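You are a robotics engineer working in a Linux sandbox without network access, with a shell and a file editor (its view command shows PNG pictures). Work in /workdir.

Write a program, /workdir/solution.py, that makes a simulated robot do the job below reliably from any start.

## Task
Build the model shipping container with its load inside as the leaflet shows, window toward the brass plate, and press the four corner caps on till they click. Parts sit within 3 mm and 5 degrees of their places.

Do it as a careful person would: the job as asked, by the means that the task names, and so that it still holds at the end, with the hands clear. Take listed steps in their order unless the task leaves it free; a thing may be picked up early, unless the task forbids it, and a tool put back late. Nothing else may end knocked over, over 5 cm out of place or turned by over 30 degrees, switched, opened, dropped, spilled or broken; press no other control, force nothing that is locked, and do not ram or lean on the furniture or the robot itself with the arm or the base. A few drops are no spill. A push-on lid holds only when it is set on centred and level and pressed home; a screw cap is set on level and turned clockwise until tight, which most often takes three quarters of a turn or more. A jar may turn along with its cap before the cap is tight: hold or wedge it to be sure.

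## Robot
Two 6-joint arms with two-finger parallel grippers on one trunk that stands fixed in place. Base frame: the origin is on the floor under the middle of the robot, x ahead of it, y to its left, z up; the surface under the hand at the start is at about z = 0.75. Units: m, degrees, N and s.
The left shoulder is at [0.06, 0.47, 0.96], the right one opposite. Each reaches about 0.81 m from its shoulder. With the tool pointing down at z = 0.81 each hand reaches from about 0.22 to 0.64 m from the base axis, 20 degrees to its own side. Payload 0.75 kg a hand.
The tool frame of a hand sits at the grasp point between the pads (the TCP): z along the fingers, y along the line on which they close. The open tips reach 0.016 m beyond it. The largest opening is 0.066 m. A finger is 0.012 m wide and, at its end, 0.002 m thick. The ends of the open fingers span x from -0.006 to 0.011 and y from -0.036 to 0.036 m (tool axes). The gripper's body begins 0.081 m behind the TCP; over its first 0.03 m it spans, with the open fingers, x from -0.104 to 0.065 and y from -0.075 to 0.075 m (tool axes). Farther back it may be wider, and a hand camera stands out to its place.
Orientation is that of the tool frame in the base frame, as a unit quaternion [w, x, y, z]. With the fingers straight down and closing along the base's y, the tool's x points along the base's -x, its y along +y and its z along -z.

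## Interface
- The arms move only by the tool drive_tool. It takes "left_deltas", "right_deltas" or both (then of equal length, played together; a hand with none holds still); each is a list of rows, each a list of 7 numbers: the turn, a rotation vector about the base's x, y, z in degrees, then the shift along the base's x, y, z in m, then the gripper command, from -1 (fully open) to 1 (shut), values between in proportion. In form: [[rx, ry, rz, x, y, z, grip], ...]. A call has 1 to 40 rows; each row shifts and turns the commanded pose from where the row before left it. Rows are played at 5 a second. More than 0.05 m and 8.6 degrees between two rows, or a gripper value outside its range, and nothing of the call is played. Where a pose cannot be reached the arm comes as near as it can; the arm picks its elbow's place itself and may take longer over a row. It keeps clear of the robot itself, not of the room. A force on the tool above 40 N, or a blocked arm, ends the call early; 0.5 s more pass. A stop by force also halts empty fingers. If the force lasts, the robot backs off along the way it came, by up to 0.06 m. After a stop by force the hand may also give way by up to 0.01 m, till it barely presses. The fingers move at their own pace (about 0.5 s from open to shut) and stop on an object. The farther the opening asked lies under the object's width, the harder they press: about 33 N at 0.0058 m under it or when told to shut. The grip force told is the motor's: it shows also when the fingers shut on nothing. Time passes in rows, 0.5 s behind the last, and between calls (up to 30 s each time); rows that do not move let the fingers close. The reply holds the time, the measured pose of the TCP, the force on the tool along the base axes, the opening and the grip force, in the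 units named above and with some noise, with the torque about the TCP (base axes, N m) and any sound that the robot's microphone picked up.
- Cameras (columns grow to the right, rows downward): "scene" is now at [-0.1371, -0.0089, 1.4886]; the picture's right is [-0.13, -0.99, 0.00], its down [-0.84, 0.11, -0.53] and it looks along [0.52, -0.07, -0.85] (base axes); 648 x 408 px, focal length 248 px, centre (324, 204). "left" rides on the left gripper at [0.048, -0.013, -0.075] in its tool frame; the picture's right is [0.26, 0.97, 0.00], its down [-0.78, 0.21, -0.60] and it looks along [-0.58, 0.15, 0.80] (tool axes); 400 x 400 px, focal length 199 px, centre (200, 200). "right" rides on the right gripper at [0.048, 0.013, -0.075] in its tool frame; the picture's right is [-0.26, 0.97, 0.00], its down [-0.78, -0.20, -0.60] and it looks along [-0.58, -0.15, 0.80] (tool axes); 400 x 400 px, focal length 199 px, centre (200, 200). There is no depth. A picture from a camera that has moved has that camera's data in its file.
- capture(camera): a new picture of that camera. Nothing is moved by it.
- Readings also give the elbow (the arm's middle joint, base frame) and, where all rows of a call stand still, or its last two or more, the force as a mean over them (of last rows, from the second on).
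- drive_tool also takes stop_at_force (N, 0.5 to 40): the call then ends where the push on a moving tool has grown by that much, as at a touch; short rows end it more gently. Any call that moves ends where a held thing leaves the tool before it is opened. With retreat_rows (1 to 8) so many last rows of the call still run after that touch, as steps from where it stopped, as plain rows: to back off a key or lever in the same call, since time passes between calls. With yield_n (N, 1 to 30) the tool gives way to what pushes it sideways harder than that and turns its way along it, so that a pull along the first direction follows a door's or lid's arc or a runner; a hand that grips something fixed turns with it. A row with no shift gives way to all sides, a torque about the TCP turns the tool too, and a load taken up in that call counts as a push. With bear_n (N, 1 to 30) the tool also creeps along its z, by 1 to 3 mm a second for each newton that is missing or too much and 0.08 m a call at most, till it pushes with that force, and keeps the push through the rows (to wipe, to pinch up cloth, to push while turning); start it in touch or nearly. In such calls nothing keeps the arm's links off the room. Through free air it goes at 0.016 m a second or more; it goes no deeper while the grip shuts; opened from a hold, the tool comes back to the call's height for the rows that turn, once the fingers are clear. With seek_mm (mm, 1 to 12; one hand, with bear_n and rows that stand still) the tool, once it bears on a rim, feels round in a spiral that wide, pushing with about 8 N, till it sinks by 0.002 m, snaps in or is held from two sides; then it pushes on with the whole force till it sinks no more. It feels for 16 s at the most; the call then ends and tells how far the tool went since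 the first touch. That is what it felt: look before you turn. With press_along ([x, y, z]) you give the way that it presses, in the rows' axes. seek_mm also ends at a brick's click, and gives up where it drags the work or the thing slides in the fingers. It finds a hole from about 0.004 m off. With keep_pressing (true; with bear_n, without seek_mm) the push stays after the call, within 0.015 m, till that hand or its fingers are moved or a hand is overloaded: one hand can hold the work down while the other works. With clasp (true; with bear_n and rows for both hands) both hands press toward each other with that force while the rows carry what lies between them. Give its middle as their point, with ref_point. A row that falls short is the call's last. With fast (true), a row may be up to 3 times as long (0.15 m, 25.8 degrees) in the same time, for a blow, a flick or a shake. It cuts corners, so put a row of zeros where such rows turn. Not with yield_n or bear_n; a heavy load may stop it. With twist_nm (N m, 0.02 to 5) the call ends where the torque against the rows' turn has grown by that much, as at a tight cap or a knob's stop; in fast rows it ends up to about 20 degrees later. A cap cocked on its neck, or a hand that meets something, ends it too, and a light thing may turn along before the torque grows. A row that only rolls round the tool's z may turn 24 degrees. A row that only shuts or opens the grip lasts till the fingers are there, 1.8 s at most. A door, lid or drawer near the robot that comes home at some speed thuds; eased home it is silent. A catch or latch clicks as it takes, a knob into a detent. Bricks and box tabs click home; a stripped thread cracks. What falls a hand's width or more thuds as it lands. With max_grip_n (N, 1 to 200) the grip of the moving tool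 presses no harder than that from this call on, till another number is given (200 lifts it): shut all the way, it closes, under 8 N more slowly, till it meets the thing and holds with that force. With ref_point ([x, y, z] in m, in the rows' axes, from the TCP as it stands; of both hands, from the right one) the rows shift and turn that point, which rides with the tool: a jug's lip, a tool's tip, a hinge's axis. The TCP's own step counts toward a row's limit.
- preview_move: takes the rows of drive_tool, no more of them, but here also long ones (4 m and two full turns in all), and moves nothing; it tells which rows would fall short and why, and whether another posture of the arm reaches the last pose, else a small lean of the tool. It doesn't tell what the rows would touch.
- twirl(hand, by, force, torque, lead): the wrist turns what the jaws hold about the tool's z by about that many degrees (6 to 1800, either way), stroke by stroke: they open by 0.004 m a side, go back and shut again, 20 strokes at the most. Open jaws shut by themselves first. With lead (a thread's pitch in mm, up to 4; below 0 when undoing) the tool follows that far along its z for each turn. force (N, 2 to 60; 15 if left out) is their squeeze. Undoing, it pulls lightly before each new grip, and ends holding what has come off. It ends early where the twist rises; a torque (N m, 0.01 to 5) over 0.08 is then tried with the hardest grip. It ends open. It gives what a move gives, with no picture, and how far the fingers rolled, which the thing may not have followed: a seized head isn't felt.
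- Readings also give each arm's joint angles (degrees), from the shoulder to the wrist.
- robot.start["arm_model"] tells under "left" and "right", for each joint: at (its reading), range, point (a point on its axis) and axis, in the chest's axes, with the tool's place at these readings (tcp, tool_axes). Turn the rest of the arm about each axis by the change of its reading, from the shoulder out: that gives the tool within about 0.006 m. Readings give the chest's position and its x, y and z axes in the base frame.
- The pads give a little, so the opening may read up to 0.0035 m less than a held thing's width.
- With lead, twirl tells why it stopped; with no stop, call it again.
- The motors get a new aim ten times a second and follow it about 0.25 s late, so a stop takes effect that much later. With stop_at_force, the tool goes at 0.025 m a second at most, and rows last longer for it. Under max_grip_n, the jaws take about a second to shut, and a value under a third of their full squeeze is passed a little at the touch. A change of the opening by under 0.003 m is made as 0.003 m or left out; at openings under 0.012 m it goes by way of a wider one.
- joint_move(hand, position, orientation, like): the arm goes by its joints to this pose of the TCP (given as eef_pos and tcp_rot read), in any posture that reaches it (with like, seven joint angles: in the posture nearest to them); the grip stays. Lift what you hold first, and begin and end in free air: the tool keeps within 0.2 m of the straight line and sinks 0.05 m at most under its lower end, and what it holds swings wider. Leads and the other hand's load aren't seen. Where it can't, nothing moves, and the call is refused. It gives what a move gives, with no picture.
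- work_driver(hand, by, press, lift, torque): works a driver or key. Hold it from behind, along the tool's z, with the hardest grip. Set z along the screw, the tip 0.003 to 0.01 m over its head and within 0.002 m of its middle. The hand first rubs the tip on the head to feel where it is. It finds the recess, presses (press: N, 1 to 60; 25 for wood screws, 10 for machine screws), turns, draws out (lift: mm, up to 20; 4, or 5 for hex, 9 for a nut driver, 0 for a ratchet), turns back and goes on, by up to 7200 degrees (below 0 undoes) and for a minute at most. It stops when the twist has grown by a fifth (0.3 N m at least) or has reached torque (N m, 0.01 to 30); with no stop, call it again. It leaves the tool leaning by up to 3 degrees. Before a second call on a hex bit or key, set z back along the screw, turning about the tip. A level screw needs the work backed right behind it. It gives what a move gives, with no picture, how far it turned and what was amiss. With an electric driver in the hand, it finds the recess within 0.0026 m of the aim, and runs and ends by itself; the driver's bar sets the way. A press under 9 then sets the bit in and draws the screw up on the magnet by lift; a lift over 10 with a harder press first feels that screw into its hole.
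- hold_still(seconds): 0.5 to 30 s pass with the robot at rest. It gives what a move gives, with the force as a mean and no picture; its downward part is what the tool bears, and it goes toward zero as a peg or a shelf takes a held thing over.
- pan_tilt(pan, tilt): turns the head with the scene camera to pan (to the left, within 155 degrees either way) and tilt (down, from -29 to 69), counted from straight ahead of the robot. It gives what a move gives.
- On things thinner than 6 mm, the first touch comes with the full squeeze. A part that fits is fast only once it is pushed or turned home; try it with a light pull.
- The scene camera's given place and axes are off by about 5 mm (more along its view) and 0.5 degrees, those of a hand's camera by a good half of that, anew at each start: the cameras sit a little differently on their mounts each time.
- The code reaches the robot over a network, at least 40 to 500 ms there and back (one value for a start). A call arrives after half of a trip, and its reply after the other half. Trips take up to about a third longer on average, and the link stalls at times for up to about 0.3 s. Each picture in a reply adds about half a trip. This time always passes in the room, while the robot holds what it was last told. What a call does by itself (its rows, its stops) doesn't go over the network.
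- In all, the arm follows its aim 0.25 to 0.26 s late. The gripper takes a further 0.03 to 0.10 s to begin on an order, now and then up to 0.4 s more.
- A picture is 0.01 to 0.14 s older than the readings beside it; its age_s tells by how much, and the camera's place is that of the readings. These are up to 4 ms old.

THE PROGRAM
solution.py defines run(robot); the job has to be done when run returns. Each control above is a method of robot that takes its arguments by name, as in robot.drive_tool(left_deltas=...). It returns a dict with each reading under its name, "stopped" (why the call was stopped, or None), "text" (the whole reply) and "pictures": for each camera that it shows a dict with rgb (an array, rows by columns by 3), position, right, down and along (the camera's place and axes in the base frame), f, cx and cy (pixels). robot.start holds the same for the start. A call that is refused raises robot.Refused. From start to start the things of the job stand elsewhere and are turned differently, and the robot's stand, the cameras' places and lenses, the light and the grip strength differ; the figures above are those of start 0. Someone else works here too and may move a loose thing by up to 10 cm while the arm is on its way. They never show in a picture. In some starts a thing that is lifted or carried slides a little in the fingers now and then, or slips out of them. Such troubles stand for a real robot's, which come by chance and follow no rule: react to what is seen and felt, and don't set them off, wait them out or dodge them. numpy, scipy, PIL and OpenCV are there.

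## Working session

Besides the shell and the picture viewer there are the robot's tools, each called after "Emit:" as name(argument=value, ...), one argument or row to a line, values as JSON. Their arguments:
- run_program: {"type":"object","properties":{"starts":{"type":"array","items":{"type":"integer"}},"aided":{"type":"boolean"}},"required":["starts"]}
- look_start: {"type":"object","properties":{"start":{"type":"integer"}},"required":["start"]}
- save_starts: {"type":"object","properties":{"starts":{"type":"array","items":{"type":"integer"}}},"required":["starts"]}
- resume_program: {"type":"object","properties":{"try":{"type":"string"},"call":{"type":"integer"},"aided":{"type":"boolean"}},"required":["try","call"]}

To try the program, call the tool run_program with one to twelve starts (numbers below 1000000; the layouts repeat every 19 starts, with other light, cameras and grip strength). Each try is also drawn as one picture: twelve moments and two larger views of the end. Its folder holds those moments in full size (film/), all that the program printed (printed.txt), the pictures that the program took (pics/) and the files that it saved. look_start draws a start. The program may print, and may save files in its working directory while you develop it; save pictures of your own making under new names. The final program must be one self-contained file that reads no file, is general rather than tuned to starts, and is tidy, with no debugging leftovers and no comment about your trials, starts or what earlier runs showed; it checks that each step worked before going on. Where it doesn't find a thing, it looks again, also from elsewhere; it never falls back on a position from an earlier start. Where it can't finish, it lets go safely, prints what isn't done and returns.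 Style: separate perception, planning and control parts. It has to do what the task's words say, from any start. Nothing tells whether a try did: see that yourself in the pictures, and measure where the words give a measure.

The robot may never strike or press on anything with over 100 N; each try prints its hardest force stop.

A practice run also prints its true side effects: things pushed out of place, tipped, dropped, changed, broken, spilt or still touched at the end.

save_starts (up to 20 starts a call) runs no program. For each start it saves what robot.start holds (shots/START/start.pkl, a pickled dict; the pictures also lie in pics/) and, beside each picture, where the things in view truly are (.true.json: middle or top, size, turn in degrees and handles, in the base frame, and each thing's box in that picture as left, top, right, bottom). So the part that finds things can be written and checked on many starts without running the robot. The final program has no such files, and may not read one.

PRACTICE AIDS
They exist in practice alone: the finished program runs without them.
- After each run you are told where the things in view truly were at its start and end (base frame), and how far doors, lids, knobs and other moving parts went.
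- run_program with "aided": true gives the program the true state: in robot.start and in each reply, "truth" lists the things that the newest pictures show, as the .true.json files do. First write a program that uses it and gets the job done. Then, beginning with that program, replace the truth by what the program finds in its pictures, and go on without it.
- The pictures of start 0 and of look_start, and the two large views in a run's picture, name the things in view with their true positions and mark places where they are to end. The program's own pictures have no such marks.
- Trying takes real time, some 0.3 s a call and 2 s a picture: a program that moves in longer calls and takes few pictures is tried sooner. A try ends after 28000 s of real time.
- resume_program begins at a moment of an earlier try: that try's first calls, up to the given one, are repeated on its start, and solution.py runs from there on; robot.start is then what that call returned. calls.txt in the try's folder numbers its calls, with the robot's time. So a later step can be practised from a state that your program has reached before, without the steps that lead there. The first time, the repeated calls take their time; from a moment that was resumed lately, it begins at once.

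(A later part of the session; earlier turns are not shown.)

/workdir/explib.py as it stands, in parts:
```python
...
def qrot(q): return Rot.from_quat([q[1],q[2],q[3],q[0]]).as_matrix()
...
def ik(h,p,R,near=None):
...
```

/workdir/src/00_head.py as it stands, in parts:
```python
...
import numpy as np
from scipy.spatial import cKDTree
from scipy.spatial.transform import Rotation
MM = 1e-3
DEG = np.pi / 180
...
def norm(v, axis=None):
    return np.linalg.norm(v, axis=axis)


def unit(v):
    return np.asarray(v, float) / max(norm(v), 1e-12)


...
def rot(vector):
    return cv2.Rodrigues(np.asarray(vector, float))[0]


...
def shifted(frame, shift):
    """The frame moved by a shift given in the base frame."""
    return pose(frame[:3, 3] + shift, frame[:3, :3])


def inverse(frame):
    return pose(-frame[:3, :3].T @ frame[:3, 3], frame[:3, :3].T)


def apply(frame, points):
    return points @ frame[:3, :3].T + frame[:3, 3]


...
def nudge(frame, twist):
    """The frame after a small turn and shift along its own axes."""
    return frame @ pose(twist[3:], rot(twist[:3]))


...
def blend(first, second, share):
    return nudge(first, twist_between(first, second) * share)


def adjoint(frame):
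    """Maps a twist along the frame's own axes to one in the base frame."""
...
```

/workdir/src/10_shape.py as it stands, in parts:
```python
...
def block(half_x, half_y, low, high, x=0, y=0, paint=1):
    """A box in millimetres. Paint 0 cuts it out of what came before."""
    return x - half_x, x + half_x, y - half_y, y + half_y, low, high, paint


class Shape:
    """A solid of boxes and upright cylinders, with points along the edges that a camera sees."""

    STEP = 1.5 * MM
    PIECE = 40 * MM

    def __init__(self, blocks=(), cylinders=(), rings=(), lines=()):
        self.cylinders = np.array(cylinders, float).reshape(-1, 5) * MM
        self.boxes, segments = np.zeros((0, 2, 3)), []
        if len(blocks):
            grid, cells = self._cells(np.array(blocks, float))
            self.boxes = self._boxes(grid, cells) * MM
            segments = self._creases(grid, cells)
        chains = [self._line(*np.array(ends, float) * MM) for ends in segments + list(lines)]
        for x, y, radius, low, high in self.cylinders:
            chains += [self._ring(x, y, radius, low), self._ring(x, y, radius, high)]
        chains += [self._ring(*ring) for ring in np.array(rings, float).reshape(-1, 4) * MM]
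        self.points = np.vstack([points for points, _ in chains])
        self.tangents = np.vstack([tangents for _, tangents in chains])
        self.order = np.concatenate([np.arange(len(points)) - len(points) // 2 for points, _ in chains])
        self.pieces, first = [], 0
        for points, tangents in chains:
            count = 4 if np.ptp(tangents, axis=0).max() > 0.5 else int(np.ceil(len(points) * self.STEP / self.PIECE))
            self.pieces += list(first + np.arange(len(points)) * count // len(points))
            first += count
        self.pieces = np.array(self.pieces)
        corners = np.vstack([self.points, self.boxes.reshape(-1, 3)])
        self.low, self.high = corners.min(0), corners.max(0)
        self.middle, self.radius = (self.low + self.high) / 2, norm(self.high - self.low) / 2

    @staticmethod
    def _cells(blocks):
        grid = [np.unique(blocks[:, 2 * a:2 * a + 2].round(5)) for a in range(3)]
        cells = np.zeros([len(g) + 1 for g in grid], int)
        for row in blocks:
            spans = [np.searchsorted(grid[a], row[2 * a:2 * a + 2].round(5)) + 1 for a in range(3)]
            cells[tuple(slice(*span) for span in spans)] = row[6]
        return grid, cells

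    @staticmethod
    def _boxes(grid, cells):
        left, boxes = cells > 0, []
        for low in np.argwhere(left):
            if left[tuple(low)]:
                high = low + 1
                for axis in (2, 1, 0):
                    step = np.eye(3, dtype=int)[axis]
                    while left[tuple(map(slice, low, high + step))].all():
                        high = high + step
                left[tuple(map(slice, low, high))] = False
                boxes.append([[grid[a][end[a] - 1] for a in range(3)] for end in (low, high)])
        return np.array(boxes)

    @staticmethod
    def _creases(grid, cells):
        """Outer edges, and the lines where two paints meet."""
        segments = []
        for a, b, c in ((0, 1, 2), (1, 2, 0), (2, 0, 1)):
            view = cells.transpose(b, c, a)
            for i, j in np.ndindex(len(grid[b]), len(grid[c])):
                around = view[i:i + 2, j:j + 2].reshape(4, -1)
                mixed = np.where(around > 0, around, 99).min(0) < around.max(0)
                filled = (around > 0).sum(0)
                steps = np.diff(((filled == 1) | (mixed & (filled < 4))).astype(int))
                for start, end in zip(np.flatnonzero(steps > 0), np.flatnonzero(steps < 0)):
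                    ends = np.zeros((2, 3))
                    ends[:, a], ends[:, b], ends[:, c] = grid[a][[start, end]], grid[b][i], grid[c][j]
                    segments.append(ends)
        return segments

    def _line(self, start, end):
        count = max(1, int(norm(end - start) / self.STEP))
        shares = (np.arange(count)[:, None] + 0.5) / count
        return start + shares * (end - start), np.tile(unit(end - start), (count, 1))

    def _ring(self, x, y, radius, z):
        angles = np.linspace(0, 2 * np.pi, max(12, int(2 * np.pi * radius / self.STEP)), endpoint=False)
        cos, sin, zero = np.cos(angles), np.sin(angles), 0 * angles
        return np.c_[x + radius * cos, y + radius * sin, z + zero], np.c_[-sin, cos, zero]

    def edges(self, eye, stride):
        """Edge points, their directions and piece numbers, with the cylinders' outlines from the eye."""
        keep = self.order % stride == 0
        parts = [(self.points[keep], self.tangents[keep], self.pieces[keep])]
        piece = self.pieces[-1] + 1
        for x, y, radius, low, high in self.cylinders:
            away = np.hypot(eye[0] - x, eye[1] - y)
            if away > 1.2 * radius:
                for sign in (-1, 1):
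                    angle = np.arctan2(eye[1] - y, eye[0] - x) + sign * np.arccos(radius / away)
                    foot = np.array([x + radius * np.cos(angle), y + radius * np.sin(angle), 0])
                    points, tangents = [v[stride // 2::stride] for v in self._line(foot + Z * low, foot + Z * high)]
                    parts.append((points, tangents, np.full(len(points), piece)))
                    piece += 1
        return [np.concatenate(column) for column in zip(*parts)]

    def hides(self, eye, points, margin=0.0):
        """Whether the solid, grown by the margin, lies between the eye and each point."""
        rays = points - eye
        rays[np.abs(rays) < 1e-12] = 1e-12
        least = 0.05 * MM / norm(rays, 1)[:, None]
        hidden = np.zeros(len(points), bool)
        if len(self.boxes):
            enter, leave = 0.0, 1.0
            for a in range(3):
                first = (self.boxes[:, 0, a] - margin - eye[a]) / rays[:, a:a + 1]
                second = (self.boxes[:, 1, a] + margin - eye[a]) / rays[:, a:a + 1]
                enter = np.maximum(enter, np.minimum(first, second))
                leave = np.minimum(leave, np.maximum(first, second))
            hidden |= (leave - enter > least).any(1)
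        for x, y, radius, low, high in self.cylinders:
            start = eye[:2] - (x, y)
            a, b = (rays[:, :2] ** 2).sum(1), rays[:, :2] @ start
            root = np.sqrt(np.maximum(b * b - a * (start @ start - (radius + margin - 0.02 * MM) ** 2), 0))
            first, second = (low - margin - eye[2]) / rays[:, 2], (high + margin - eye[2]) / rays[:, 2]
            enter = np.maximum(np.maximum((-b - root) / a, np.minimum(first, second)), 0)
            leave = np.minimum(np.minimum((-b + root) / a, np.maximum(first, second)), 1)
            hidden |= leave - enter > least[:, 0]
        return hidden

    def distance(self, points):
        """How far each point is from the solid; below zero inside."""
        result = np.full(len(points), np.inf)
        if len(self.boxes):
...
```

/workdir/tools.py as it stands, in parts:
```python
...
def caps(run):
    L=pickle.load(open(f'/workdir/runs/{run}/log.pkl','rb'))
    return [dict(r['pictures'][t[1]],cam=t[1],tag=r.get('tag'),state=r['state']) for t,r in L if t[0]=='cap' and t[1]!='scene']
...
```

```bash
cd /workdir && python - <<'E'
import pickle,numpy as np
from explib import *; from tools import *
np.set_printoptions(suppress=True,linewidth=200,precision=3)
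MOUNT={'left':(np.array([48.2,-12.73,-74.4])/1000,Rot.from_rotvec([-31.153,-23.95,72.447],degrees=True).as_matrix()),'right':(np.array([48.2,12.73,-74.4])/1000,Rot.from_rotvec([-25.69,-33.375,100.81],degrees=True).as_matrix())}
for run in ('009_start0','009_start1'):
 for c in caps(run):
    h=c['cam']; st=c['state']; Rc=Rot.from_matrix(np.array([c['right'],c['down'],c['along']]).T).as_matrix()
    R=Rc@MOUNT[h][1].T; p=c['position']-R@MOUNT[h][0]
    p0=np.array(st[h+'_eef_pos']); R0=qrot(st[h+'_tcp_rot']); qj=np.delete(st[h+'_joint angles'],2)
    print(h[0],(p-p0)*1000,Rot.from_matrix(R@R0.T).as_rotvec(degrees=True),ik(h,p,R)-qj,ik(h,p0,R0)-qj)
E
```

```text
l [-0.739 -0.502 -0.145] [-0.054  0.076  0.06 ] [ 0.157 -0.188  0.172  0.051 -0.057  0.103] [ 0.077 -0.141  0.072 -0.053 -0.027 -0.   ]
l [-0.73  -0.575 -0.083] [ 0.083 -0.006  0.025] [ 0.149 -0.113  0.099 -0.056  0.018  0.194] [ 0.016 -0.164  0.174  0.004 -0.033  0.011]
l [-0.642 -0.264  0.045] [-0.107  0.042 -0.034] [ 0.024 -0.167  0.185  0.139 -0.039  0.058] [-0.005 -0.044 -0.025  0.033  0.088  0.076]
l [-0.925 -0.475  0.312] [ 0.025 -0.024  0.14 ] [ 0.113 -0.154  0.069 -0.039  0.031  0.247] [-0.036 -0.042 -0.037  0.028  0.119 -0.053]
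l [-0.825 -0.483  0.292] [-0.058  0.001 -0.057] [ 0.046 -0.067  0.086  0.01   0.052  0.09 ] [-0.041  0.011 -0.005 -0.027  0.114  0.067]
l [-1.307 -0.277  0.484] [ 0.025  0.003 -0.014] [ 0.113 -0.35   0.371  0.085 -0.056  0.101] [-0.013 -0.156  0.128  0.09  -0.036 -0.014]
l [-0.837 -0.367 -0.065] [-0.018 -0.041  0.066] [ 0.105 -0.176  0.136 -0.083  0.02   0.21 ] [ 0.006 -0.034 -0.081 -0.082  0.174  0.076]
l [-0.853 -0.372 -0.026] [-0.055  0.116 -0.083] [ 0.101 -0.183  0.13   0.054  0.041  0.119] [ 0.037 -0.118  0.009 -0.015 -0.005  0.153]
l [-0.486 -0.712 -0.06 ] [-0.024  0.097 -0.046] [ 0.06  -0.147  0.108  0.018  0.002  0.117] [-0.015 -0.157  0.116 -0.043 -0.08   0.116]
l [-1.118 -0.532  0.082] [-0.053  0.057 -0.109] [ 0.079 -0.164  0.246  0.078  0.052  0.043] [ 0.005 -0.005  0.041  0.026  0.045  0.093]
r [-0.463 -0.031  0.018] [0.068 0.053 0.016] [ 0.07  -0.173  0.192  0.059 -0.03   0.025] [ 0.088 -0.112  0.111 -0.021 -0.04   0.085]
r [-0.572  0.394 -0.316] [-0.086  0.107 -0.024] [ 0.025 -0.156  0.173 -0.014 -0.09   0.09 ] [-0.043 -0.254  0.267 -0.045 -0.197 -0.022]
r [-0.423  0.138  0.194] [ 0.091  0.013 -0.009] [ 0.049 -0.063  0.133  0.099  0.051  0.064] [ 0.037  0.053 -0.037  0.02   0.156  0.052]
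r [-0.472  0.145 -0.435] [ 0.009  0.038 -0.045] [ 0.032 -0.162  0.142  0.023 -0.023  0.067] [-0.012 -0.15   0.031 -0.016  0.074  0.018]
r [-0.418  0.299  0.035] [ 0.04   0.068 -0.038] [ 0.036 -0.165  0.151  0.07  -0.05   0.152] [ 0.012 -0.166  0.151 -0.012 -0.049  0.087]
r [-0.574  0.136 -0.248] [0.097 0.071 0.095] [-0.007 -0.09   0.146  0.044  0.002 -0.077] [-0.017  0.01  -0.065 -0.067  0.13   0.001]
r [-0.155  0.344 -0.265] [ 0.003  0.101 -0.083] [ 0.077 -0.05   0.158  0.048  0.027  0.16 ] [ 0.042 -0.109  0.187  0.012 -0.006  0.041]
r [-0.426 -0.062 -0.396] [0.059 0.003 0.015] [ 0.047 -0.115  0.118  0.068  0.006  0.08 ] [ 0.066 -0.048 -0.048  0.029  0.11   0.136]
r [-0.244  0.442  0.123] [-0.081  0.032  0.021] [ 0.08  -0.068  0.027  0.065  0.059  0.056] [ 0.    -0.097  0.081  0.119 -0.041  0.021]
r [-0.261  0.409  0.657] [-0.027 -0.025 -0.161] [ 0.06  -0.177  0.132  0.042  0.08   0.189] [-0.005 -0.083  0.141  0.032  0.006 -0.039]
l [-0.294 -0.77  -0.067] [ 0.097  0.005 -0.028] [ 0.171 -0.061 -0.07   0.012  0.039  0.247] [-0.019 -0.107 -0.021  0.075  0.027  0.057]
l [ 0.273 -1.652 -0.013] [ 0.018  0.    -0.012] [ 0.115  0.194 -0.375  0.01   0.088  0.18 ] [ 0.022 -0.129  0.142  0.03  -0.1    0.055]
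l [-0.17  -1.286 -0.026] [ 0.045  0.041 -0.083] [ 0.122  0.172 -0.333  0.055  0.21   0.106] [-0.001 -0.094  0.131  0.055 -0.046  0.049]
l [-0.549 -1.074 -0.128] [0.054 0.077 0.075] [ 0.124  0.029 -0.066 -0.093  0.072  0.211] [-0.023 -0.08   0.085 -0.065  0.011 -0.053]
l [-0.346 -1.144 -0.027] [-0.003  0.17   0.096] [ 0.05   0.15  -0.457  0.065  0.226  0.198] [ 0.003 -0.199  0.164 -0.088 -0.121 -0.002]
l [-0.065 -0.764 -0.19 ] [ 0.019  0.073 -0.032] [ 0.014  0.023 -0.238  0.046  0.261  0.077] [-0.044 -0.148  0.017  0.011  0.108  0.067]
l [-0.127 -0.66   0.056] [0.103 0.083 0.061] [ 0.168 -0.048 -0.016 -0.089  0.059  0.243] [ 0.047 -0.135  0.135 -0.002 -0.072 -0.   ]
l [-0.134 -0.802 -0.004] [ 0.09   0.001 -0.045] [ 0.136 -0.035  0.029  0.02   0.003  0.134] [-0.038 -0.061  0.062  0.047 -0.012 -0.016]
l [-0.218 -1.027 -0.327] [ 0.06   0.056 -0.042] [ 0.11  -0.01  -0.137  0.081  0.154  0.072] [-0.02  -0.113 -0.038  0.101  0.059  0.007]
l [-0.268 -1.039  0.029] [0.023 0.11  0.261] [ 0.131 -0.076  0.034  0.143  0.116  0.272] [-0.009 -0.11   0.073  0.085  0.013 -0.121]
r [-0.262  0.162 -0.377] [0.029 0.055 0.046] [-0.037 -0.123  0.194  0.032 -0.03   0.038] [-0.056 -0.147  0.136 -0.016  0.006  0.088]
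r [-0.472  0.209 -0.065] [0.086 0.015 0.012] [-0.007 -0.096  0.193  0.065 -0.078  0.015] [-0.042 -0.036  0.075 -0.002  0.042  0.028]
r [-0.277 -0.109 -0.094] [0.043 0.053 0.023] [-0.046 -0.159  0.266  0.093 -0.063 -0.019] [-0.033 -0.095  0.129  0.032 -0.006  0.024]
r [-0.551  0.082 -0.097] [-0.018  0.068 -0.035] [ 0.029 -0.194  0.217  0.005 -0.031 -0.037] [-0.015 -0.169  0.157 -0.019 -0.036 -0.114]
r [-0.458  0.079 -0.199] [0.116 0.106 0.169] [ 0.038 -0.156  0.244  0.118 -0.063 -0.061] [ 0.046 -0.074  0.042 -0.023  0.061  0.132]
r [-0.377 -0.269 -0.11 ] [ 0.01   0.116 -0.001] [-0.048 -0.177  0.29   0.158 -0.01  -0.016] [-0.02  -0.134  0.196  0.079 -0.037  0.018]
r [-0.431 -0.056 -0.489] [-0.029  0.03  -0.051] [-0.093 -0.1    0.145  0.07  -0.012 -0.038] [-0.119 -0.066  0.004  0.082  0.073 -0.101]
r [-0.592 -0.076  0.055] [0.042 0.13  0.1  ] [-0.023 -0.148  0.189  0.023  0.026 -0.054] [-0.02  -0.118  0.124 -0.003 -0.066  0.057]
r [-0.202  0.082 -0.103] [ 0.111 -0.021  0.036] [-0.011 -0.197  0.274  0.086 -0.146 -0.058] [ 0.004 -0.098  0.11  -0.003 -0.007 -0.042]
r [-0.377 -0.129 -0.252] [ 0.134 -0.018 -0.064] [-0.083 -0.117  0.209  0.144 -0.103 -0.034] [ 0.005 -0.042  0.058  0.017  0.     0.03 ]
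```

```bash
cd /workdir
python - <<'E'
import re
s=open('/workdir/src/10_shape.py').read()
a=s.index('class Shape:'); b=s.index('    def hides(')
new='''class Shape:
    """A solid of boxes and upright cylinders, with points along the edges that a camera sees.

    Each row of `marks` holds a point, its edge's direction and the normals of the two faces there.
    """

    STEP = 1.5 * MM
    PIECE = 40 * MM

    def __init__(self, blocks=(), cylinders=(), holes=()):
        self.cylinders = np.array(cylinders, float).reshape(-1, 5) * MM
        self.boxes, chains = np.zeros((0, 2, 3)), []
        if len(blocks):
            grid, cells = self._cells(np.array(blocks, float))
            self.boxes = self._boxes(grid, cells) * MM
            chains = [self._line(*crease) for crease in self._creases(grid, cells)]
        for x, y, radius, low, high in self.cylinders:
            chains += [self._ring(x, y, radius, low, -Z), self._ring(x, y, radius, high, Z)]
        for x, y, radius, z in np.array(holes, float).reshape(-1, 4) * MM:
            chains.append(self._ring(x, y, radius, z, Z if z > 0 else -Z))
        self.marks = np.vstack(chains)
        self.order = np.concatenate([np.arange(len(chain)) - len(chain) // 2 for chain in chains])
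        pieces, first = [], 0
        for chain in chains:
            count = 4 if np.ptp(chain[:, 1], axis=0).any() else int(np.ceil(len(chain) * self.STEP / self.PIECE))
            pieces.append(first + np.arange(len(chain)) * count // len(chain))
            first += count
        self.pieces = np.concatenate(pieces)
        self.low, self.high = self.marks[:, 0].min(0), self.marks[:, 0].max(0)
        self.middle, self.radius = (self.low + self.high) / 2, norm(self.high - self.low) / 2
        self.corners = np.array(list(itertools.product(*zip(self.low, self.high))))

    @staticmethod
    def _cells(blocks):
        grid = [np.unique(blocks[:, 2 * a:2 * a + 2].round(5)) for a in range(3)]
        cells = np.zeros([len(g) + 1 for g in grid], int)
        for row in blocks:
            spans = [np.searchsorted(grid[a], row[2 * a:2 * a + 2].round(5)) + 1 for a in range(3)]
            cells[tuple(slice(*span) for span in spans)] = row[6]
        return grid, cells

    @staticmethod
    def _boxes(grid, cells):
        left, boxes = cells > 0, []
        for low in np.argwhere(left):
            if left[tuple(low)]:
                high = low + 1
                for axis in (2, 1, 0):
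                    step = np.eye(3, dtype=int)[axis]
                    while left[tuple(map(slice, low, high + step))].all():
                        high = high + step
                left[tuple(map(slice, low, high))] = False
                boxes.append([[grid[a][end[a] - 1] for a in range(3)] for end in (low, high)])
        return np.array(boxes)

    @staticmethod
    def _creases(grid, cells):
        """Outer edges, and the lines where two paints meet."""
        for a, b, c in ((0, 1, 2), (1, 2, 0), (2, 0, 1)):
            view = cells.transpose(b, c, a)
            outward = np.array([[np.eye(3)[b] * u, np.eye(3)[c] * v] for u in (1, -1) for v in (1, -1)])
            for i, j in np.ndindex(len(grid[b]), len(grid[c])):
                around = view[i:i + 2, j:j + 2].reshape(4, -1)
                mixed = np.where(around > 0, around, 99).min(0) < around.max(0)
                filled = (around > 0).sum(0)
                steps = np.diff(((filled == 1) | (mixed & (filled < 4))).astype(int))
                for start, end in zip(np.flatnonzero(steps > 0), np.flatnonzero(steps < 0)):
                    ends = np.zeros((2, 3))
                    ends[:, a], ends[:, b], ends[:, c] = grid[a][[start, end]], grid[b][i], grid[c][j]
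                    faces = outward[around[:, start + 1] > 0]
                    yield (*(ends * MM), *(faces[0] if len(faces) == 1 else [unit(faces.sum((0, 1)))] * 2))

    def _line(self, start, end, first, second):
        count = max(1, int(norm(end - start) / self.STEP))
        marks = np.tile([start, unit(end - start), first, second], (count, 1, 1))
        marks[:, 0] += (np.arange(count)[:, None] + 0.5) / count * (end - start)
        return marks

    def _ring(self, x, y, radius, z, face):
        angles = np.linspace(0, 2 * np.pi, max(12, int(2 * np.pi * radius / self.STEP)), endpoint=False)
        out = np.c_[np.cos(angles), np.sin(angles), 0 * angles]
        return np.stack([(x, y, z) + radius * out, np.cross(Z, out), out, 0 * out + face], 1)

    def _flank(self, cylinder, angle, spread=0.0):
        x, y, radius, low, high = cylinder
        foot = (x, y, 0) + radius * rot(Z * angle)[:, 0]
        return self._line(foot + Z * low, foot + Z * high, *[rot(Z * (angle + d))[:, 0] for d in (-spread, spread)])

    def edges(self, eye, stride):
        """Every so many marks and their piece numbers, with the cylinders' outlines as the eye sees them."""
        keep = self.order % stride == 0
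        marks, pieces = [self.marks[keep]], [self.pieces[keep]]
        for cylinder in self.cylinders:
            dx, dy = eye[:2] - cylinder[:2]
            if np.hypot(dx, dy) > 1.2 * cylinder[2]:
                for sign in (-1, 1):
                    angle = np.arctan2(dy, dx) + sign * np.arccos(cylinder[2] / np.hypot(dx, dy))
                    marks.append(self._flank(cylinder, angle)[stride // 2::stride])
                    pieces.append(np.full(len(marks[-1]), self.pieces[-1] + len(marks)))
        return np.vstack(marks), np.concatenate(pieces)

    def sketch(self, count):
        """About so many marks for any view, and which of them show only as part of the outline."""
        flanks = [self._flank(cylinder, angle, 18 * DEG)
                  for cylinder in self.cylinders for angle in np.arange(10) * 36 * DEG]
        marks = np.vstack([self.marks] + flanks)
        chosen = np.unique((np.arange(count) + 0.5) * len(marks) // count).astype(int)
        return marks[chosen], chosen >= len(self.marks)

    def filling(self, count, depth):
        """So many points spread through the solid, at least that deep in it."""
        spread = (np.arange(1, 200 * count)[:, None] * [0.8191725, 0.6710436, 0.5497005]) % 1
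        points = self.low + spread * (self.high - self.low)
        return points[self.distance(points) < -depth][:count]

'''
open('/workdir/src/10_shape.py','w').write(s[:a]+new+s[b:])
E
cat > src/20_kit.py <<'E'


# ======================================================================================
# Geometry: the kit. Each origin is the middle of the thing's underside.
# ======================================================================================

TABLE = 0.75
BOARD_TOP = TABLE + 12 * MM
RODS = [(x, y) for x in (-113, 113) for y in (-43, 43)]
ROD_TOP = 122 * MM


class Kind:
    """One sort of thing: its shape and colour, and in how many turns about its axis it looks alike."""

    def __init__(self, name, colour, folds, shape):
        self.name, self.colour, self.folds, self.shape = name, colour, folds, shape
        self.height = shape.high[2]
        self.sketches = {count: shape.sketch(count) for count in (60, 200)}
        self.filling = shape.filling(24, 1 * MM)


PLINTH = Kind("plinth", "plinth", 2, Shape(
    [block(134.6, 65.5, 0, 12), block(121.8, 51.9, 12, 22, paint=2)]
    + [block(25.9, 25.9, 17, 22, x, 0, 0) for x in (-64, 0, 64)]
    + [block(2.9, 2.9, 22, 107, x, y, 3) for x, y in RODS],
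    [(x, y, 2.8, 107, 121) for x, y in RODS]))
BOARD = Kind("board", "wood", 2, Shape([block(150, 130, 0, 12)]))
PALLET = Kind("pallet", "wood", 4, Shape([block(25, 25, 0, 16), block(19, 19, 12, 16, paint=0)]))
BIN = Kind("bin", "green", 4, Shape(
    [block(18, 18, 0, 4), block(22, 22, 4, 33), block(19, 19, 29, 33, paint=0)]))
MARBLE = Kind("marble block", "white", 4, Shape([block(18, 18, 0, 46)]))
DRUM = Kind("drum", "red", 0, Shape(cylinders=[(0, 0, 17.7, 0, 48)]))
POST = Kind("post", "blue", 4, Shape(
    [block(9, 9, 0, 85), block(3.4, 3.4, 0, 85, paint=0)]
    + [block(2.8, 2.25, 0, 85, 0, y, 0) for y in (-6.75, 6.75)]
    + [block(2.25, 2.8, 0, 85, x, 0, 0) for x in (-6.75, 6.75)]))
SHORT_WALL = Kind("short wall", "blue", 2, Shape([block(37.5, 2, 0, 84)]))
LONG_WALL = Kind("long wall", "blue", 2, Shape([block(107.5, 2, 0, 84)]))
DOOR = Kind("door", "white", 2, Shape([block(37.5, 2, 0, 84)]))
WINDOW = Kind("window", "sky", 2, Shape([block(107.5, 2, 0, 84), block(98, 2, 9, 75, paint=0)]))
ROOF = Kind("roof", "blue", 2, Shape(
    [block(122, 52, 0, 4), block(30, 10, 4, 22, paint=2)], holes=[(x, y, 3.4, 4) for x, y in RODS]))
CAP = Kind("cap", "orange", 0, Shape(cylinders=[(0, 0, 8.5, 0, 13)]))
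E
cat > src/30_arm.py <<'E'


# ======================================================================================
# Geometry: the arms
# ======================================================================================

SIDES = {"left": 1, "right": -1}
UPPER_ARM, FOREARM, WRIST_TO_TOOL = np.array([0.06, 0, 0.3]), 0.3, 0.2
JOINT_RANGE = np.array([[-100, -60, 8, -150, 15, -168], [100, 67, 165, 150, 122, 168]]) * DEG
CAMERA_MOUNT = {"left": pose((0.0482, -0.0127, -0.0744), rot(np.array([-31.15, -23.95, 72.45]) * DEG)),
                "right": pose((0.0482, 0.0127, -0.0744), rot(np.array([-25.69, -33.38, 100.81]) * DEG))}
WIDEST = 66 * MM
# Sections through a finger along the tool's z: height, span in x and thickness, in millimetres.
FINGER = np.array([(16, -2, 8.5, 2), (-10, -8, 14, 8), (-44, -15, 23, 17), (-56, -17, 31, 20), (-72, -18, 28, 20)])


def about(axis, angles):
    """Rotation matrices about one of the three axes."""
    result = np.zeros(np.shape(angles) + (3, 3))
    b, c = (axis + 1) % 3, (axis + 2) % 3
    result[..., axis, axis] = 1
    result[..., b, b] = result[..., c, c] = np.cos(angles)
    result[..., c, b] = np.sin(angles)
    result[..., b, c] = -np.sin(angles)
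    return result


class Chain:
    """The links of one arm, from the shoulder to the tool."""

    def __init__(self, side):
        self.side = side
        self.shoulder = np.array([0.06, 0.47 * side, 0.96])

    def forward(self, joints):
        """The tool's pose, and a point on each joint's axis with that axis."""
        upper = about(2, -self.side * joints[0]) @ about(1, joints[1])
        fore = upper @ about(1, joints[2] - np.pi / 2)
        bend = fore @ about(0, -self.side * joints[3]) @ about(1, joints[4])
        hand = bend @ about(0, -self.side * joints[5]) @ about(1, np.pi / 2)
        elbow = self.shoulder + upper @ UPPER_ARM
        wrist = elbow + FOREARM * fore[:, 0]
        points = np.array([self.shoulder, self.shoulder, elbow, wrist, wrist, wrist])
        axes = np.array([-self.side * Z, upper[:, 1], upper[:, 1], -self.side * fore[:, 0], bend[:, 1],
                         -self.side * bend[:, 0]])
        return pose(wrist + WRIST_TO_TOOL * hand[:, 2], hand), points, axes

    def tool(self, joints):
        return self.forward(joints)[0]

    def solve(self, tools):
        """The joint angles for one or many tool poses, with the elbow up; a straight arm if too far."""
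        wrist = tools[..., :3, 3] - WRIST_TO_TOOL * tools[..., :3, 2] - self.shoulder
        reach, upper, offset = norm(wrist, -1), norm(UPPER_ARM), np.arctan2(UPPER_ARM[2], UPPER_ARM[0])
        azimuth = np.arctan2(wrist[..., 1], wrist[..., 0])
        lift = np.arccos(np.clip((upper ** 2 + reach ** 2 - FOREARM ** 2) / (2 * upper * reach), -1, 1))
        fold = np.arccos(np.clip((reach ** 2 - upper ** 2 - FOREARM ** 2) / (2 * upper * FOREARM), -1, 1))
        shoulder, elbow = offset - np.arcsin(wrist[..., 2] / reach) - lift, fold + np.pi / 2 - offset
        fore = about(2, azimuth) @ about(1, shoulder + elbow - np.pi / 2)
        rest = np.swapaxes(fore, -1, -2) @ tools[..., :3, :3] @ about(1, -np.pi / 2)
        return np.stack([-self.side * azimuth, shoulder, elbow,
                         -self.side * np.arctan2(rest[..., 1, 0], -rest[..., 2, 0]),
                         np.arccos(np.clip(rest[..., 0, 0], -1, 1)),
                         -self.side * np.arctan2(rest[..., 0, 1], rest[..., 0, 2])], -1)


def finger_corners(opening):
    """The corners of each of the two fingers, in the tool's frame."""
    corners = np.array([(x, y, z) for z, *span, thickness in FINGER for x in span for y in (0, thickness)]) * MM
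    return [(corners + Y * opening / 2) * (1, sign, 1) for sign in (1, -1)]
E
cat > src/40_belief.py <<'E'


# ======================================================================================
# Perception: one Kalman filter over the arms' errors, the cameras' mounts and all things
# ======================================================================================

def spread(tilt, yaw, across, up):
    """Standard deviations for the six entries of a twist, from degrees and millimetres."""
    return np.array([tilt * DEG, tilt * DEG, yaw * DEG, across * MM, across * MM, up * MM])


class Frame:
    """A pose relative to a parent frame (None is the base), with its six entries in the filter."""

    def __init__(self, parent, local):
        self.parent, self.local, self.slot = parent, local, None

    @property
    def pose(self):
        return self.local if self.parent is None else self.parent.pose @ self.local

    def jacobian(self, size):
        """How the filter's entries move this frame, as a twist in the base frame."""
        result = np.zeros((6, size)) if self.parent is None else self.parent.jacobian(size)
        result[:, self.slot] += adjoint(self.pose)
        return result

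    def state(self):
        return self.local

    def correct(self, start, change):
        self.local = nudge(start, change)


class Thing(Frame):
    def __init__(self, kind, local):
        super().__init__(None, local)
        self.kind, self.shape = kind, kind.shape

    @property
    def middle(self):
        return apply(self.pose, self.shape.middle)


class Linkage:
    """Where an arm's links put the tool, given the readings and the errors of its joints and base."""

    def __init__(self, chain):
        self.chain, self.joints, self.errors, self.slot = chain, np.zeros(6), np.zeros(9), None

    @property
    def pose(self):
        return self.pose_at(self.joints)

    def pose_at(self, joints):
        return shifted(self.chain.tool(joints + self.errors[:6]), self.errors[6:])

    def joints_for(self, tools):
        tools = np.array(tools)
        tools[..., :3, 3] -= self.errors[6:]
        return self.chain.solve(tools) - self.errors[:6]

    def jacobian(self, size):
        _, points, axes = self.chain.forward(self.joints + self.errors[:6])
        result = np.zeros((6, size))
        result[:, self.slot] = np.c_[np.c_[axes, np.cross(points + self.errors[6:], axes)].T, np.eye(6)[:, 3:]]
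        return result

    def state(self):
        return self.errors

    def correct(self, start, change):
        self.errors = start + change


class Hand(Frame):
    """The true tool frame: the linkage's, but for a small error that changes with the posture."""

    WOBBLE = spread(0.1, 0.1, 0.3, 0.3)

    def __init__(self, name):
        super().__init__(Linkage(Chain(SIDES[name])), np.eye(4))
        self.name, self.opening = name, WIDEST
        self.camera = Frame(self, CAMERA_MOUNT[name])

    def pose_at(self, joints):
        return self.parent.pose_at(joints) @ self.local

    def joints_for(self, tools):
        return self.parent.joints_for(tools @ inverse(self.local))


class Belief:
    """What is known of the robot and the things, and how well."""

    def __init__(self):
        self.cov, self.members, self.things = np.zeros((0, 0)), [], []
        self.hands = {name: Hand(name) for name in SIDES}
        for hand in self.hands.values():
            self.enter(hand.parent, np.r_[np.array([1.5, 1.2, 1.2, 2.2, 2.2, 2.2]) * DEG, [0.8 * MM] * 3])
            self.enter(hand, hand.WOBBLE)
            self.enter(hand.camera, spread(0.35, 0.35, 2.5, 3))

    def enter(self, member, sigmas):
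        size = len(self.cov)
        member.slot = slice(size, size + len(sigmas))
        self.cov = np.pad(self.cov, (0, len(sigmas)))
        self.members.append(member)
        self.reset(member, sigmas)
        return member

    def add(self, kind, place, sigmas):
        self.things.append(self.enter(Thing(kind, place), sigmas))
        return self.things[-1]

    def all(self, kind):
        return [thing for thing in self.things if thing.kind is kind]

    def reset(self, member, sigmas):
        self.cov[member.slot] = self.cov[:, member.slot] = 0
        self.loosen(member, sigmas)

    def loosen(self, member, sigmas):
        self.cov[member.slot, member.slot] += np.diag(sigmas ** 2)

    def put(self, thing, parent, place, sigmas):
        """Takes the thing to be at that place in the base frame, riding on the parent."""
        thing.parent, thing.local = parent, place if parent is None else inverse(parent.pose) @ place
        self.reset(thing, sigmas)

    def read(self, hand, joints, opening):
        """Takes new readings of an arm; the farther it went, the less is known of its wobble."""
        kept = np.exp(-norm((joints - hand.parent.joints) * [5, 5, 4, 2, 2, 1.5]))
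        hand.parent.joints, hand.opening = joints, opening
        hand.local = blend(np.eye(4), hand.local, kept)
        self.cov[hand.slot] *= kept
        self.cov[:, hand.slot] *= kept
        self.loosen(hand, hand.WOBBLE * np.sqrt(1 - kept ** 2))

    def relation(self, frame, other):
        """How the filter's entries move the frame against another, as a twist along its own axes."""
        size = len(self.cov)
        return adjoint(inverse(frame.pose)) @ (frame.jacobian(size) - other.jacobian(size))

    def doubt(self, frame, other):
        rows = self.relation(frame, other)
        return rows @ self.cov @ rows.T

    def update(self, camera, measure, rounds, hints=()):
        """An iterated update. measure(round) gives (thing, information, pull) against the camera.

        Hints are (thing, twist) pairs: where a search found things, for the first round to start from.
        """
        starts, change = [member.state() for member in self.members], np.zeros(len(self.cov))
        shrink = 0
        for step in range(-1 if hints else 0, rounds):
            firm = np.diag(spread(0.3, 0.3, 0.3, 0.3) ** -2)
            found = [(thing, firm, firm @ twist) for thing, twist in hints] if step < 0 else measure(step)
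            if not found:
                break
            rows = np.vstack([self.relation(thing, camera) for thing, _, _ in found])
            information = block_diag(*[item[1] for item in found])
            pull = np.concatenate([item[2] for item in found]) + information @ rows @ change
            reach = self.cov @ rows.T
            gain = reach @ np.linalg.inv(np.eye(len(rows)) + information @ rows @ reach)
            change, shrink = gain @ pull, gain @ information @ reach.T
            for member, start in zip(self.members, starts):
                member.correct(start, change[member.slot])
        self.cov = self.cov - shrink
        self.cov = (self.cov + self.cov.T) / 2
E
cat > src/50_picture.py <<'E'


# ======================================================================================
# Perception: pictures
# ======================================================================================

def convex_hides(corners, eye, points, margin):
    """Whether the hull of the corners, grown by the margin, lies between the eye and each point."""
    planes = ConvexHull(corners).equations
    height, slope = planes[:, :3] @ eye + planes[:, 3] - margin, (points - eye) @ planes[:, :3].T
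    crossing = -height / np.where(np.abs(slope) < 1e-12, 1e-12, slope)
    enter = np.where(slope < 0, crossing, 0).max(1)
    return np.where(slope >= 0, crossing, 1).min(1).clip(max=1) > np.maximum(enter, 0)


def shrunk(image, size):
    return cv2.erode(image, np.ones((size, size), np.uint8), borderValue=0)


class Picture:
    """One picture with the frame of its camera, its edges and its colours."""

    # For each colour: the middle and the spread of log(red/green), log(blue/green) and log(brightness),
    # all counted from those of the table top.
    COLOURS = {
        "table": ((0, 0, 0), (0.06, 0.08, 0.5)),
        "wood": ((0.25, -0.27, -0.15), (0.1, 0.15, 0.5)),
        "plinth": ((0.25, -0.1, -0.8), (0.25, 0.35, 0.4)),
        "green": ((-0.7, -0.3, -0.5), (0.35, 0.3, 0.8)),
        "red": ((1.2, 0.1, -0.6), (0.45, 0.3, 0.8)),
        "orange": ((0.75, -0.6, -0.2), (0.25, 0.35, 0.5)),
        "blue": ((-0.45, 0.6, -0.7), (0.35, 0.3, 1.0)),
        "sky": ((-0.1, 0.25, 0), (0.12, 0.1, 0.5)),
        "white": ((0.08, 0.1, 0), (0.07, 0.08, 0.5)),
        "yellow": ((0.2, -1.1, -0.1), (0.2, 0.45, 0.8)),
    }

    def __init__(self, data, camera, hand=None):
        self.rgb, self.camera, self.hand = np.asarray(data["rgb"], np.uint8), camera, hand
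        self.focal, self.centre = data["f"], np.array([data["cx"], data["cy"]]) - 0.55
        self.size = np.array(self.rgb.shape[1::-1])
        self.fingers, self.cache, self.white = [], {}, None
        if hand:
            self.joints, self.opening = hand.parent.joints, hand.opening
            self.fingers = [apply(inverse(camera.local), corners) for corners in finger_corners(hand.opening)]
        self.pose = camera.pose
        free = np.ones(self.rgb.shape[:2], np.uint8)
        for corners in self.fingers:
            outline = cv2.convexHull(np.int32(self.pixels(corners).clip(-9000, 9000)))
            cv2.fillConvexPoly(free, outline, 0)
        self.free = shrunk(free, 7)

    def pixels(self, seen):
        """The pixels of points given in the camera's frame."""
        return self.focal * seen[..., :2] / np.maximum(seen[..., 2:], 2 * MM) + self.centre

    def project(self, points):
        return self.pixels(apply(inverse(self.pose), points))

    def lookup(self, image, points):
        """An image's values at the pixels of these points of the base frame, and whether each is in view."""
        column, row = np.int32(self.project(points) + 0.5).clip(0, self.size - 1).T
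        return image[row, column], self.free[row, column]

    def cached(self, key, make):
        if key not in self.cache:
            self.cache[key] = make()
        return self.cache[key]

    def smooth(self):
        return self.cached("smooth", lambda: cv2.GaussianBlur(np.float32(self.rgb) / 255, (0, 0), 0.6))

    def tints(self):
        logs = np.log(self.smooth() + 0.02)
        return np.dstack([logs[..., 0] - logs[..., 1], logs[..., 2] - logs[..., 1], logs.max(2)])

    def table_tint(self):
        """The tint of the table top: the commonest pale colour where the table should be."""
        grid = np.mgrid[0.28:0.62:0.008, -0.45:0.45:0.008, TABLE:TABLE + 1].reshape(3, -1).T
        tints, seen = self.lookup(self.tints(), grid)
        tints = tints[(seen > 0) & (np.abs(tints[:, :2] + 0.08) < 0.25).all(1) & (tints[:, 2] > -1.3)]
        if len(tints) < 60:
            return None
        near = cKDTree(tints[:, :2]).query_ball_point(tints[::5, :2], 0.03)
        return np.median(tints[max(near, key=len)], 0)

    def colour(self, name):
        """How well each pixel fits the colour, from 0 to 1."""
        def make():
            middle, width = np.float32(self.COLOURS[name])
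            away = (((self.cached("tints", self.tints) - np.float32(self.white) - middle) / width) ** 2).sum(2)
            return 1 / (1 + (away / 3) ** 3)
        return self.cached(name, make)

    def ridges(self, blur):
        """Thin edges as doubled directions, so that both senses of an edge add up, blurred by so many pixels."""
        def thin():
            image = np.sqrt(self.smooth())
            dx, dy = cv2.Sobel(image, -1, 1, 0) / 8, cv2.Sobel(image, -1, 0, 1) / 8
            field = np.dstack([(dy * dy - dx * dx).sum(2), -2 * (dx * dy).sum(2)])
            power = norm(field, 2) + 1e-9
            crest = power / cv2.dilate(power, np.ones((3, 3), np.uint8))
            return field * (crest * self.free / (power + 0.02 ** 2))[..., None]
        return self.cached(blur, lambda: cv2.GaussianBlur(self.cached("thin", thin), (0, 0), blur) * (0.5 + blur))

    def profiles(self, pixels, normals, reach):
        """The contrast across edges, in half pixels out to the reach on either side."""
        steps = np.arange(-reach - 1, reach + 1.1, 0.5)
        across = pixels[:, None] + steps[:, None] * normals[:, None]
        colours = 0
        for along in (-1.5, 0, 1.5):
            spots = np.float32(across + along * normals[:, None, ::-1] * (1, -1))
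            colours = colours + cv2.remap(self.smooth(), spots, None, cv2.INTER_CUBIC) / 3
        return steps[1:-1], norm(colours[:, 2:] - colours[:, :-2], 2), colours.mean((1, 2))


class Trace:
    """The visible edge points of a thing in a picture, and how far from them the picture's edges lie."""

    def __init__(self, picture, thing, others):
        self.picture, self.thing = picture, thing
        place, shape = thing.pose, thing.shape
        eye = apply(inverse(place), picture.pose[:3, 3])
        pixel = max(norm(eye - shape.middle) - shape.radius / 2, 0.05) / picture.focal
        marks, pieces = shape.edges(eye, int(np.clip(round(4 * pixel / shape.STEP), 1, 8)))
        self.points, self.tangents, self.pieces = marks[:, 0], marks[:, 1], pieces
        self.locate()
        self.keep((self.seen[:, 2] > 0.02) & (self.length > 0.2)
                  & (np.abs(self.pixels - picture.size / 2) < picture.size / 2 - 6).all(1))
        self.keep(~shape.hides(eye, self.points))
        for corners in picture.fingers:
            margin = 0.3 * MM if thing.parent is picture.hand else 1.5 * MM
            self.keep(~convex_hides(corners, np.zeros(3), self.seen, margin))
        for other in others:
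            if other is not thing and len(self.points):
                back = inverse(other.pose) @ place
                there, points = apply(back, eye), apply(back, self.points)
                if self.passes(there - other.shape.middle, points - there, other.shape.radius):
                    self.keep(~other.shape.hides(there, points, 0.0))
        self.crowded = np.zeros(len(self.points))
        self.fit, self.pixel = 0.0, pixel

    @staticmethod
    def passes(start, rays, radius):
        share = (-(rays @ start) / (rays ** 2).sum(1)).clip(0, 1)
        return (norm(start + share[:, None] * rays, 1) < radius + 2 * MM).any()

    def keep(self, chosen):
        for name in ("points", "tangents", "pieces", "seen", "pixels", "normals", "length", "rows"):
            setattr(self, name, getattr(self, name)[chosen])

    def locate(self):
        """Projects the points, and works out how a twist of the thing moves them across their edges."""
        view = inverse(self.picture.pose) @ self.thing.pose
        self.seen = apply(view, self.points)
        depth = np.maximum(self.seen[:, 2:], 2 * MM)
        slopes, along = self.seen[:, :2] / depth, self.tangents @ view[:3, :3].T
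        along = along[:, :2] - slopes * along[:, 2:]
        self.length = norm(along, 1) + 1e-9
        self.pixels = self.picture.pixels(self.seen)
        self.normals = along[:, ::-1] * (-1, 1) / self.length[:, None]
        pull = np.c_[self.normals, -(self.normals * slopes).sum(1)] @ view[:3, :3] * self.picture.focal / depth
        self.rows = np.c_[np.cross(self.points, pull), pull]

    def match(self, reach):
        """The offset to the best edge within reach of each point, and how clear that edge is."""
        steps, contrast, level = self.picture.profiles(self.pixels, self.normals, reach)
        clear = contrast / (0.02 + 0.06 * level[:, None])
        peak = (contrast[:, 1:-1] >= contrast[:, :-2]) & (contrast[:, 1:-1] > contrast[:, 2:])
        merit = peak * np.minimum(clear[:, 1:-1], 2) * np.exp(-1.4 * (steps[1:-1] / reach) ** 2)
        best, each = merit.argmax(1) + 1, np.arange(len(merit))
        before, top, after = (contrast[each, best + shift] for shift in (-1, 0, 1))
        offsets = steps[best] + 0.25 * np.clip((after - before) / np.maximum(2 * top - before - after, 1e-9), -1, 1)
        return offsets, peak.any(1) * np.clip(1.5 * clear[each, best] - 0.5, 0, 1)

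    def measure(self, reach):
        """The information on the thing's twist, and the pull on it. Points of one piece share an error."""
        self.locate()
        self.offsets, self.clarity = self.match(reach)
        self.fit = np.mean(self.clarity * (np.abs(self.offsets) < 0.8 + 0.3 * MM / self.pixel))
        weights = self.clarity / (1 + (self.offsets / (0.3 * reach)) ** 2) ** 2 / 0.4 ** 2
        members = self.pieces == np.unique(self.pieces)[:, None]
        shared = 0.2 ** 2 + (0.12 * MM / self.pixel) ** 2 + 0.8 ** 2 * (members @ self.crowded) / members.sum(1)
        totals = (members * weights) @ np.c_[self.rows, self.offsets]
        both = self.rows.T @ (weights[:, None] * np.c_[self.rows, self.offsets])
        both -= totals[:, :6].T @ (totals / (members @ weights + 1 / shared)[:, None])
        return self.thing, both[:, :6], both[:, 6]


def mark_crowded(traces):
    """Marks points that have a parallel edge so near that the two blur together."""
    pixels, normals = (np.vstack([getattr(trace, name) for trace in traces]) for name in ("pixels", "normals"))
    first, second = cKDTree(pixels).query_pairs(4.0, output_type="ndarray").T
    gap = np.abs(((pixels[first] - pixels[second]) * normals[first]).sum(1))
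    near = (np.abs((normals[first] * normals[second]).sum(1)) > 0.95) & (gap > 0.5) & (gap < 2.8)
    crowded = np.zeros(len(pixels))
    crowded[first[near]] = crowded[second[near]] = 1
    for trace, part in zip(traces, np.split(crowded, np.cumsum([len(trace.points) for trace in traces]))):
        trace.crowded = part
E
sed -i 's/^from scipy.spatial import cKDTree/from scipy.linalg import block_diag\nfrom scipy.spatial import ConvexHull, cKDTree/' src/00_head.py
cat > build.sh <<'E'
#!/bin/bash
# build.sh        -> lib.py (for offline work);  build.sh dev -> solution.py with recorder;  build.sh final -> clean solution.py
cd /workdir; cat src/[0-9]*.py > lib.py
if [ "$1" = dev ]; then cat lib.py dev_tail.py > solution.py; fi
if [ "$1" = final ]; then cp lib.py solution.py; fi
E
chmod +x build.sh; ./build.sh; export OMP_NUM_THREADS=1; time python -c "
import lib
for k in (lib.PLINTH,lib.POST,lib.WINDOW,lib.CAP): print(k.name,len(k.shape.marks),len(k.shape.boxes),len(k.filling))"
```

```text
plinth 3540 12 24
post 840 12 24
window 1500 4 24
cap 70 0 24
real	0m0.485s
user	0m0.359s
sys	0m0.060s
```

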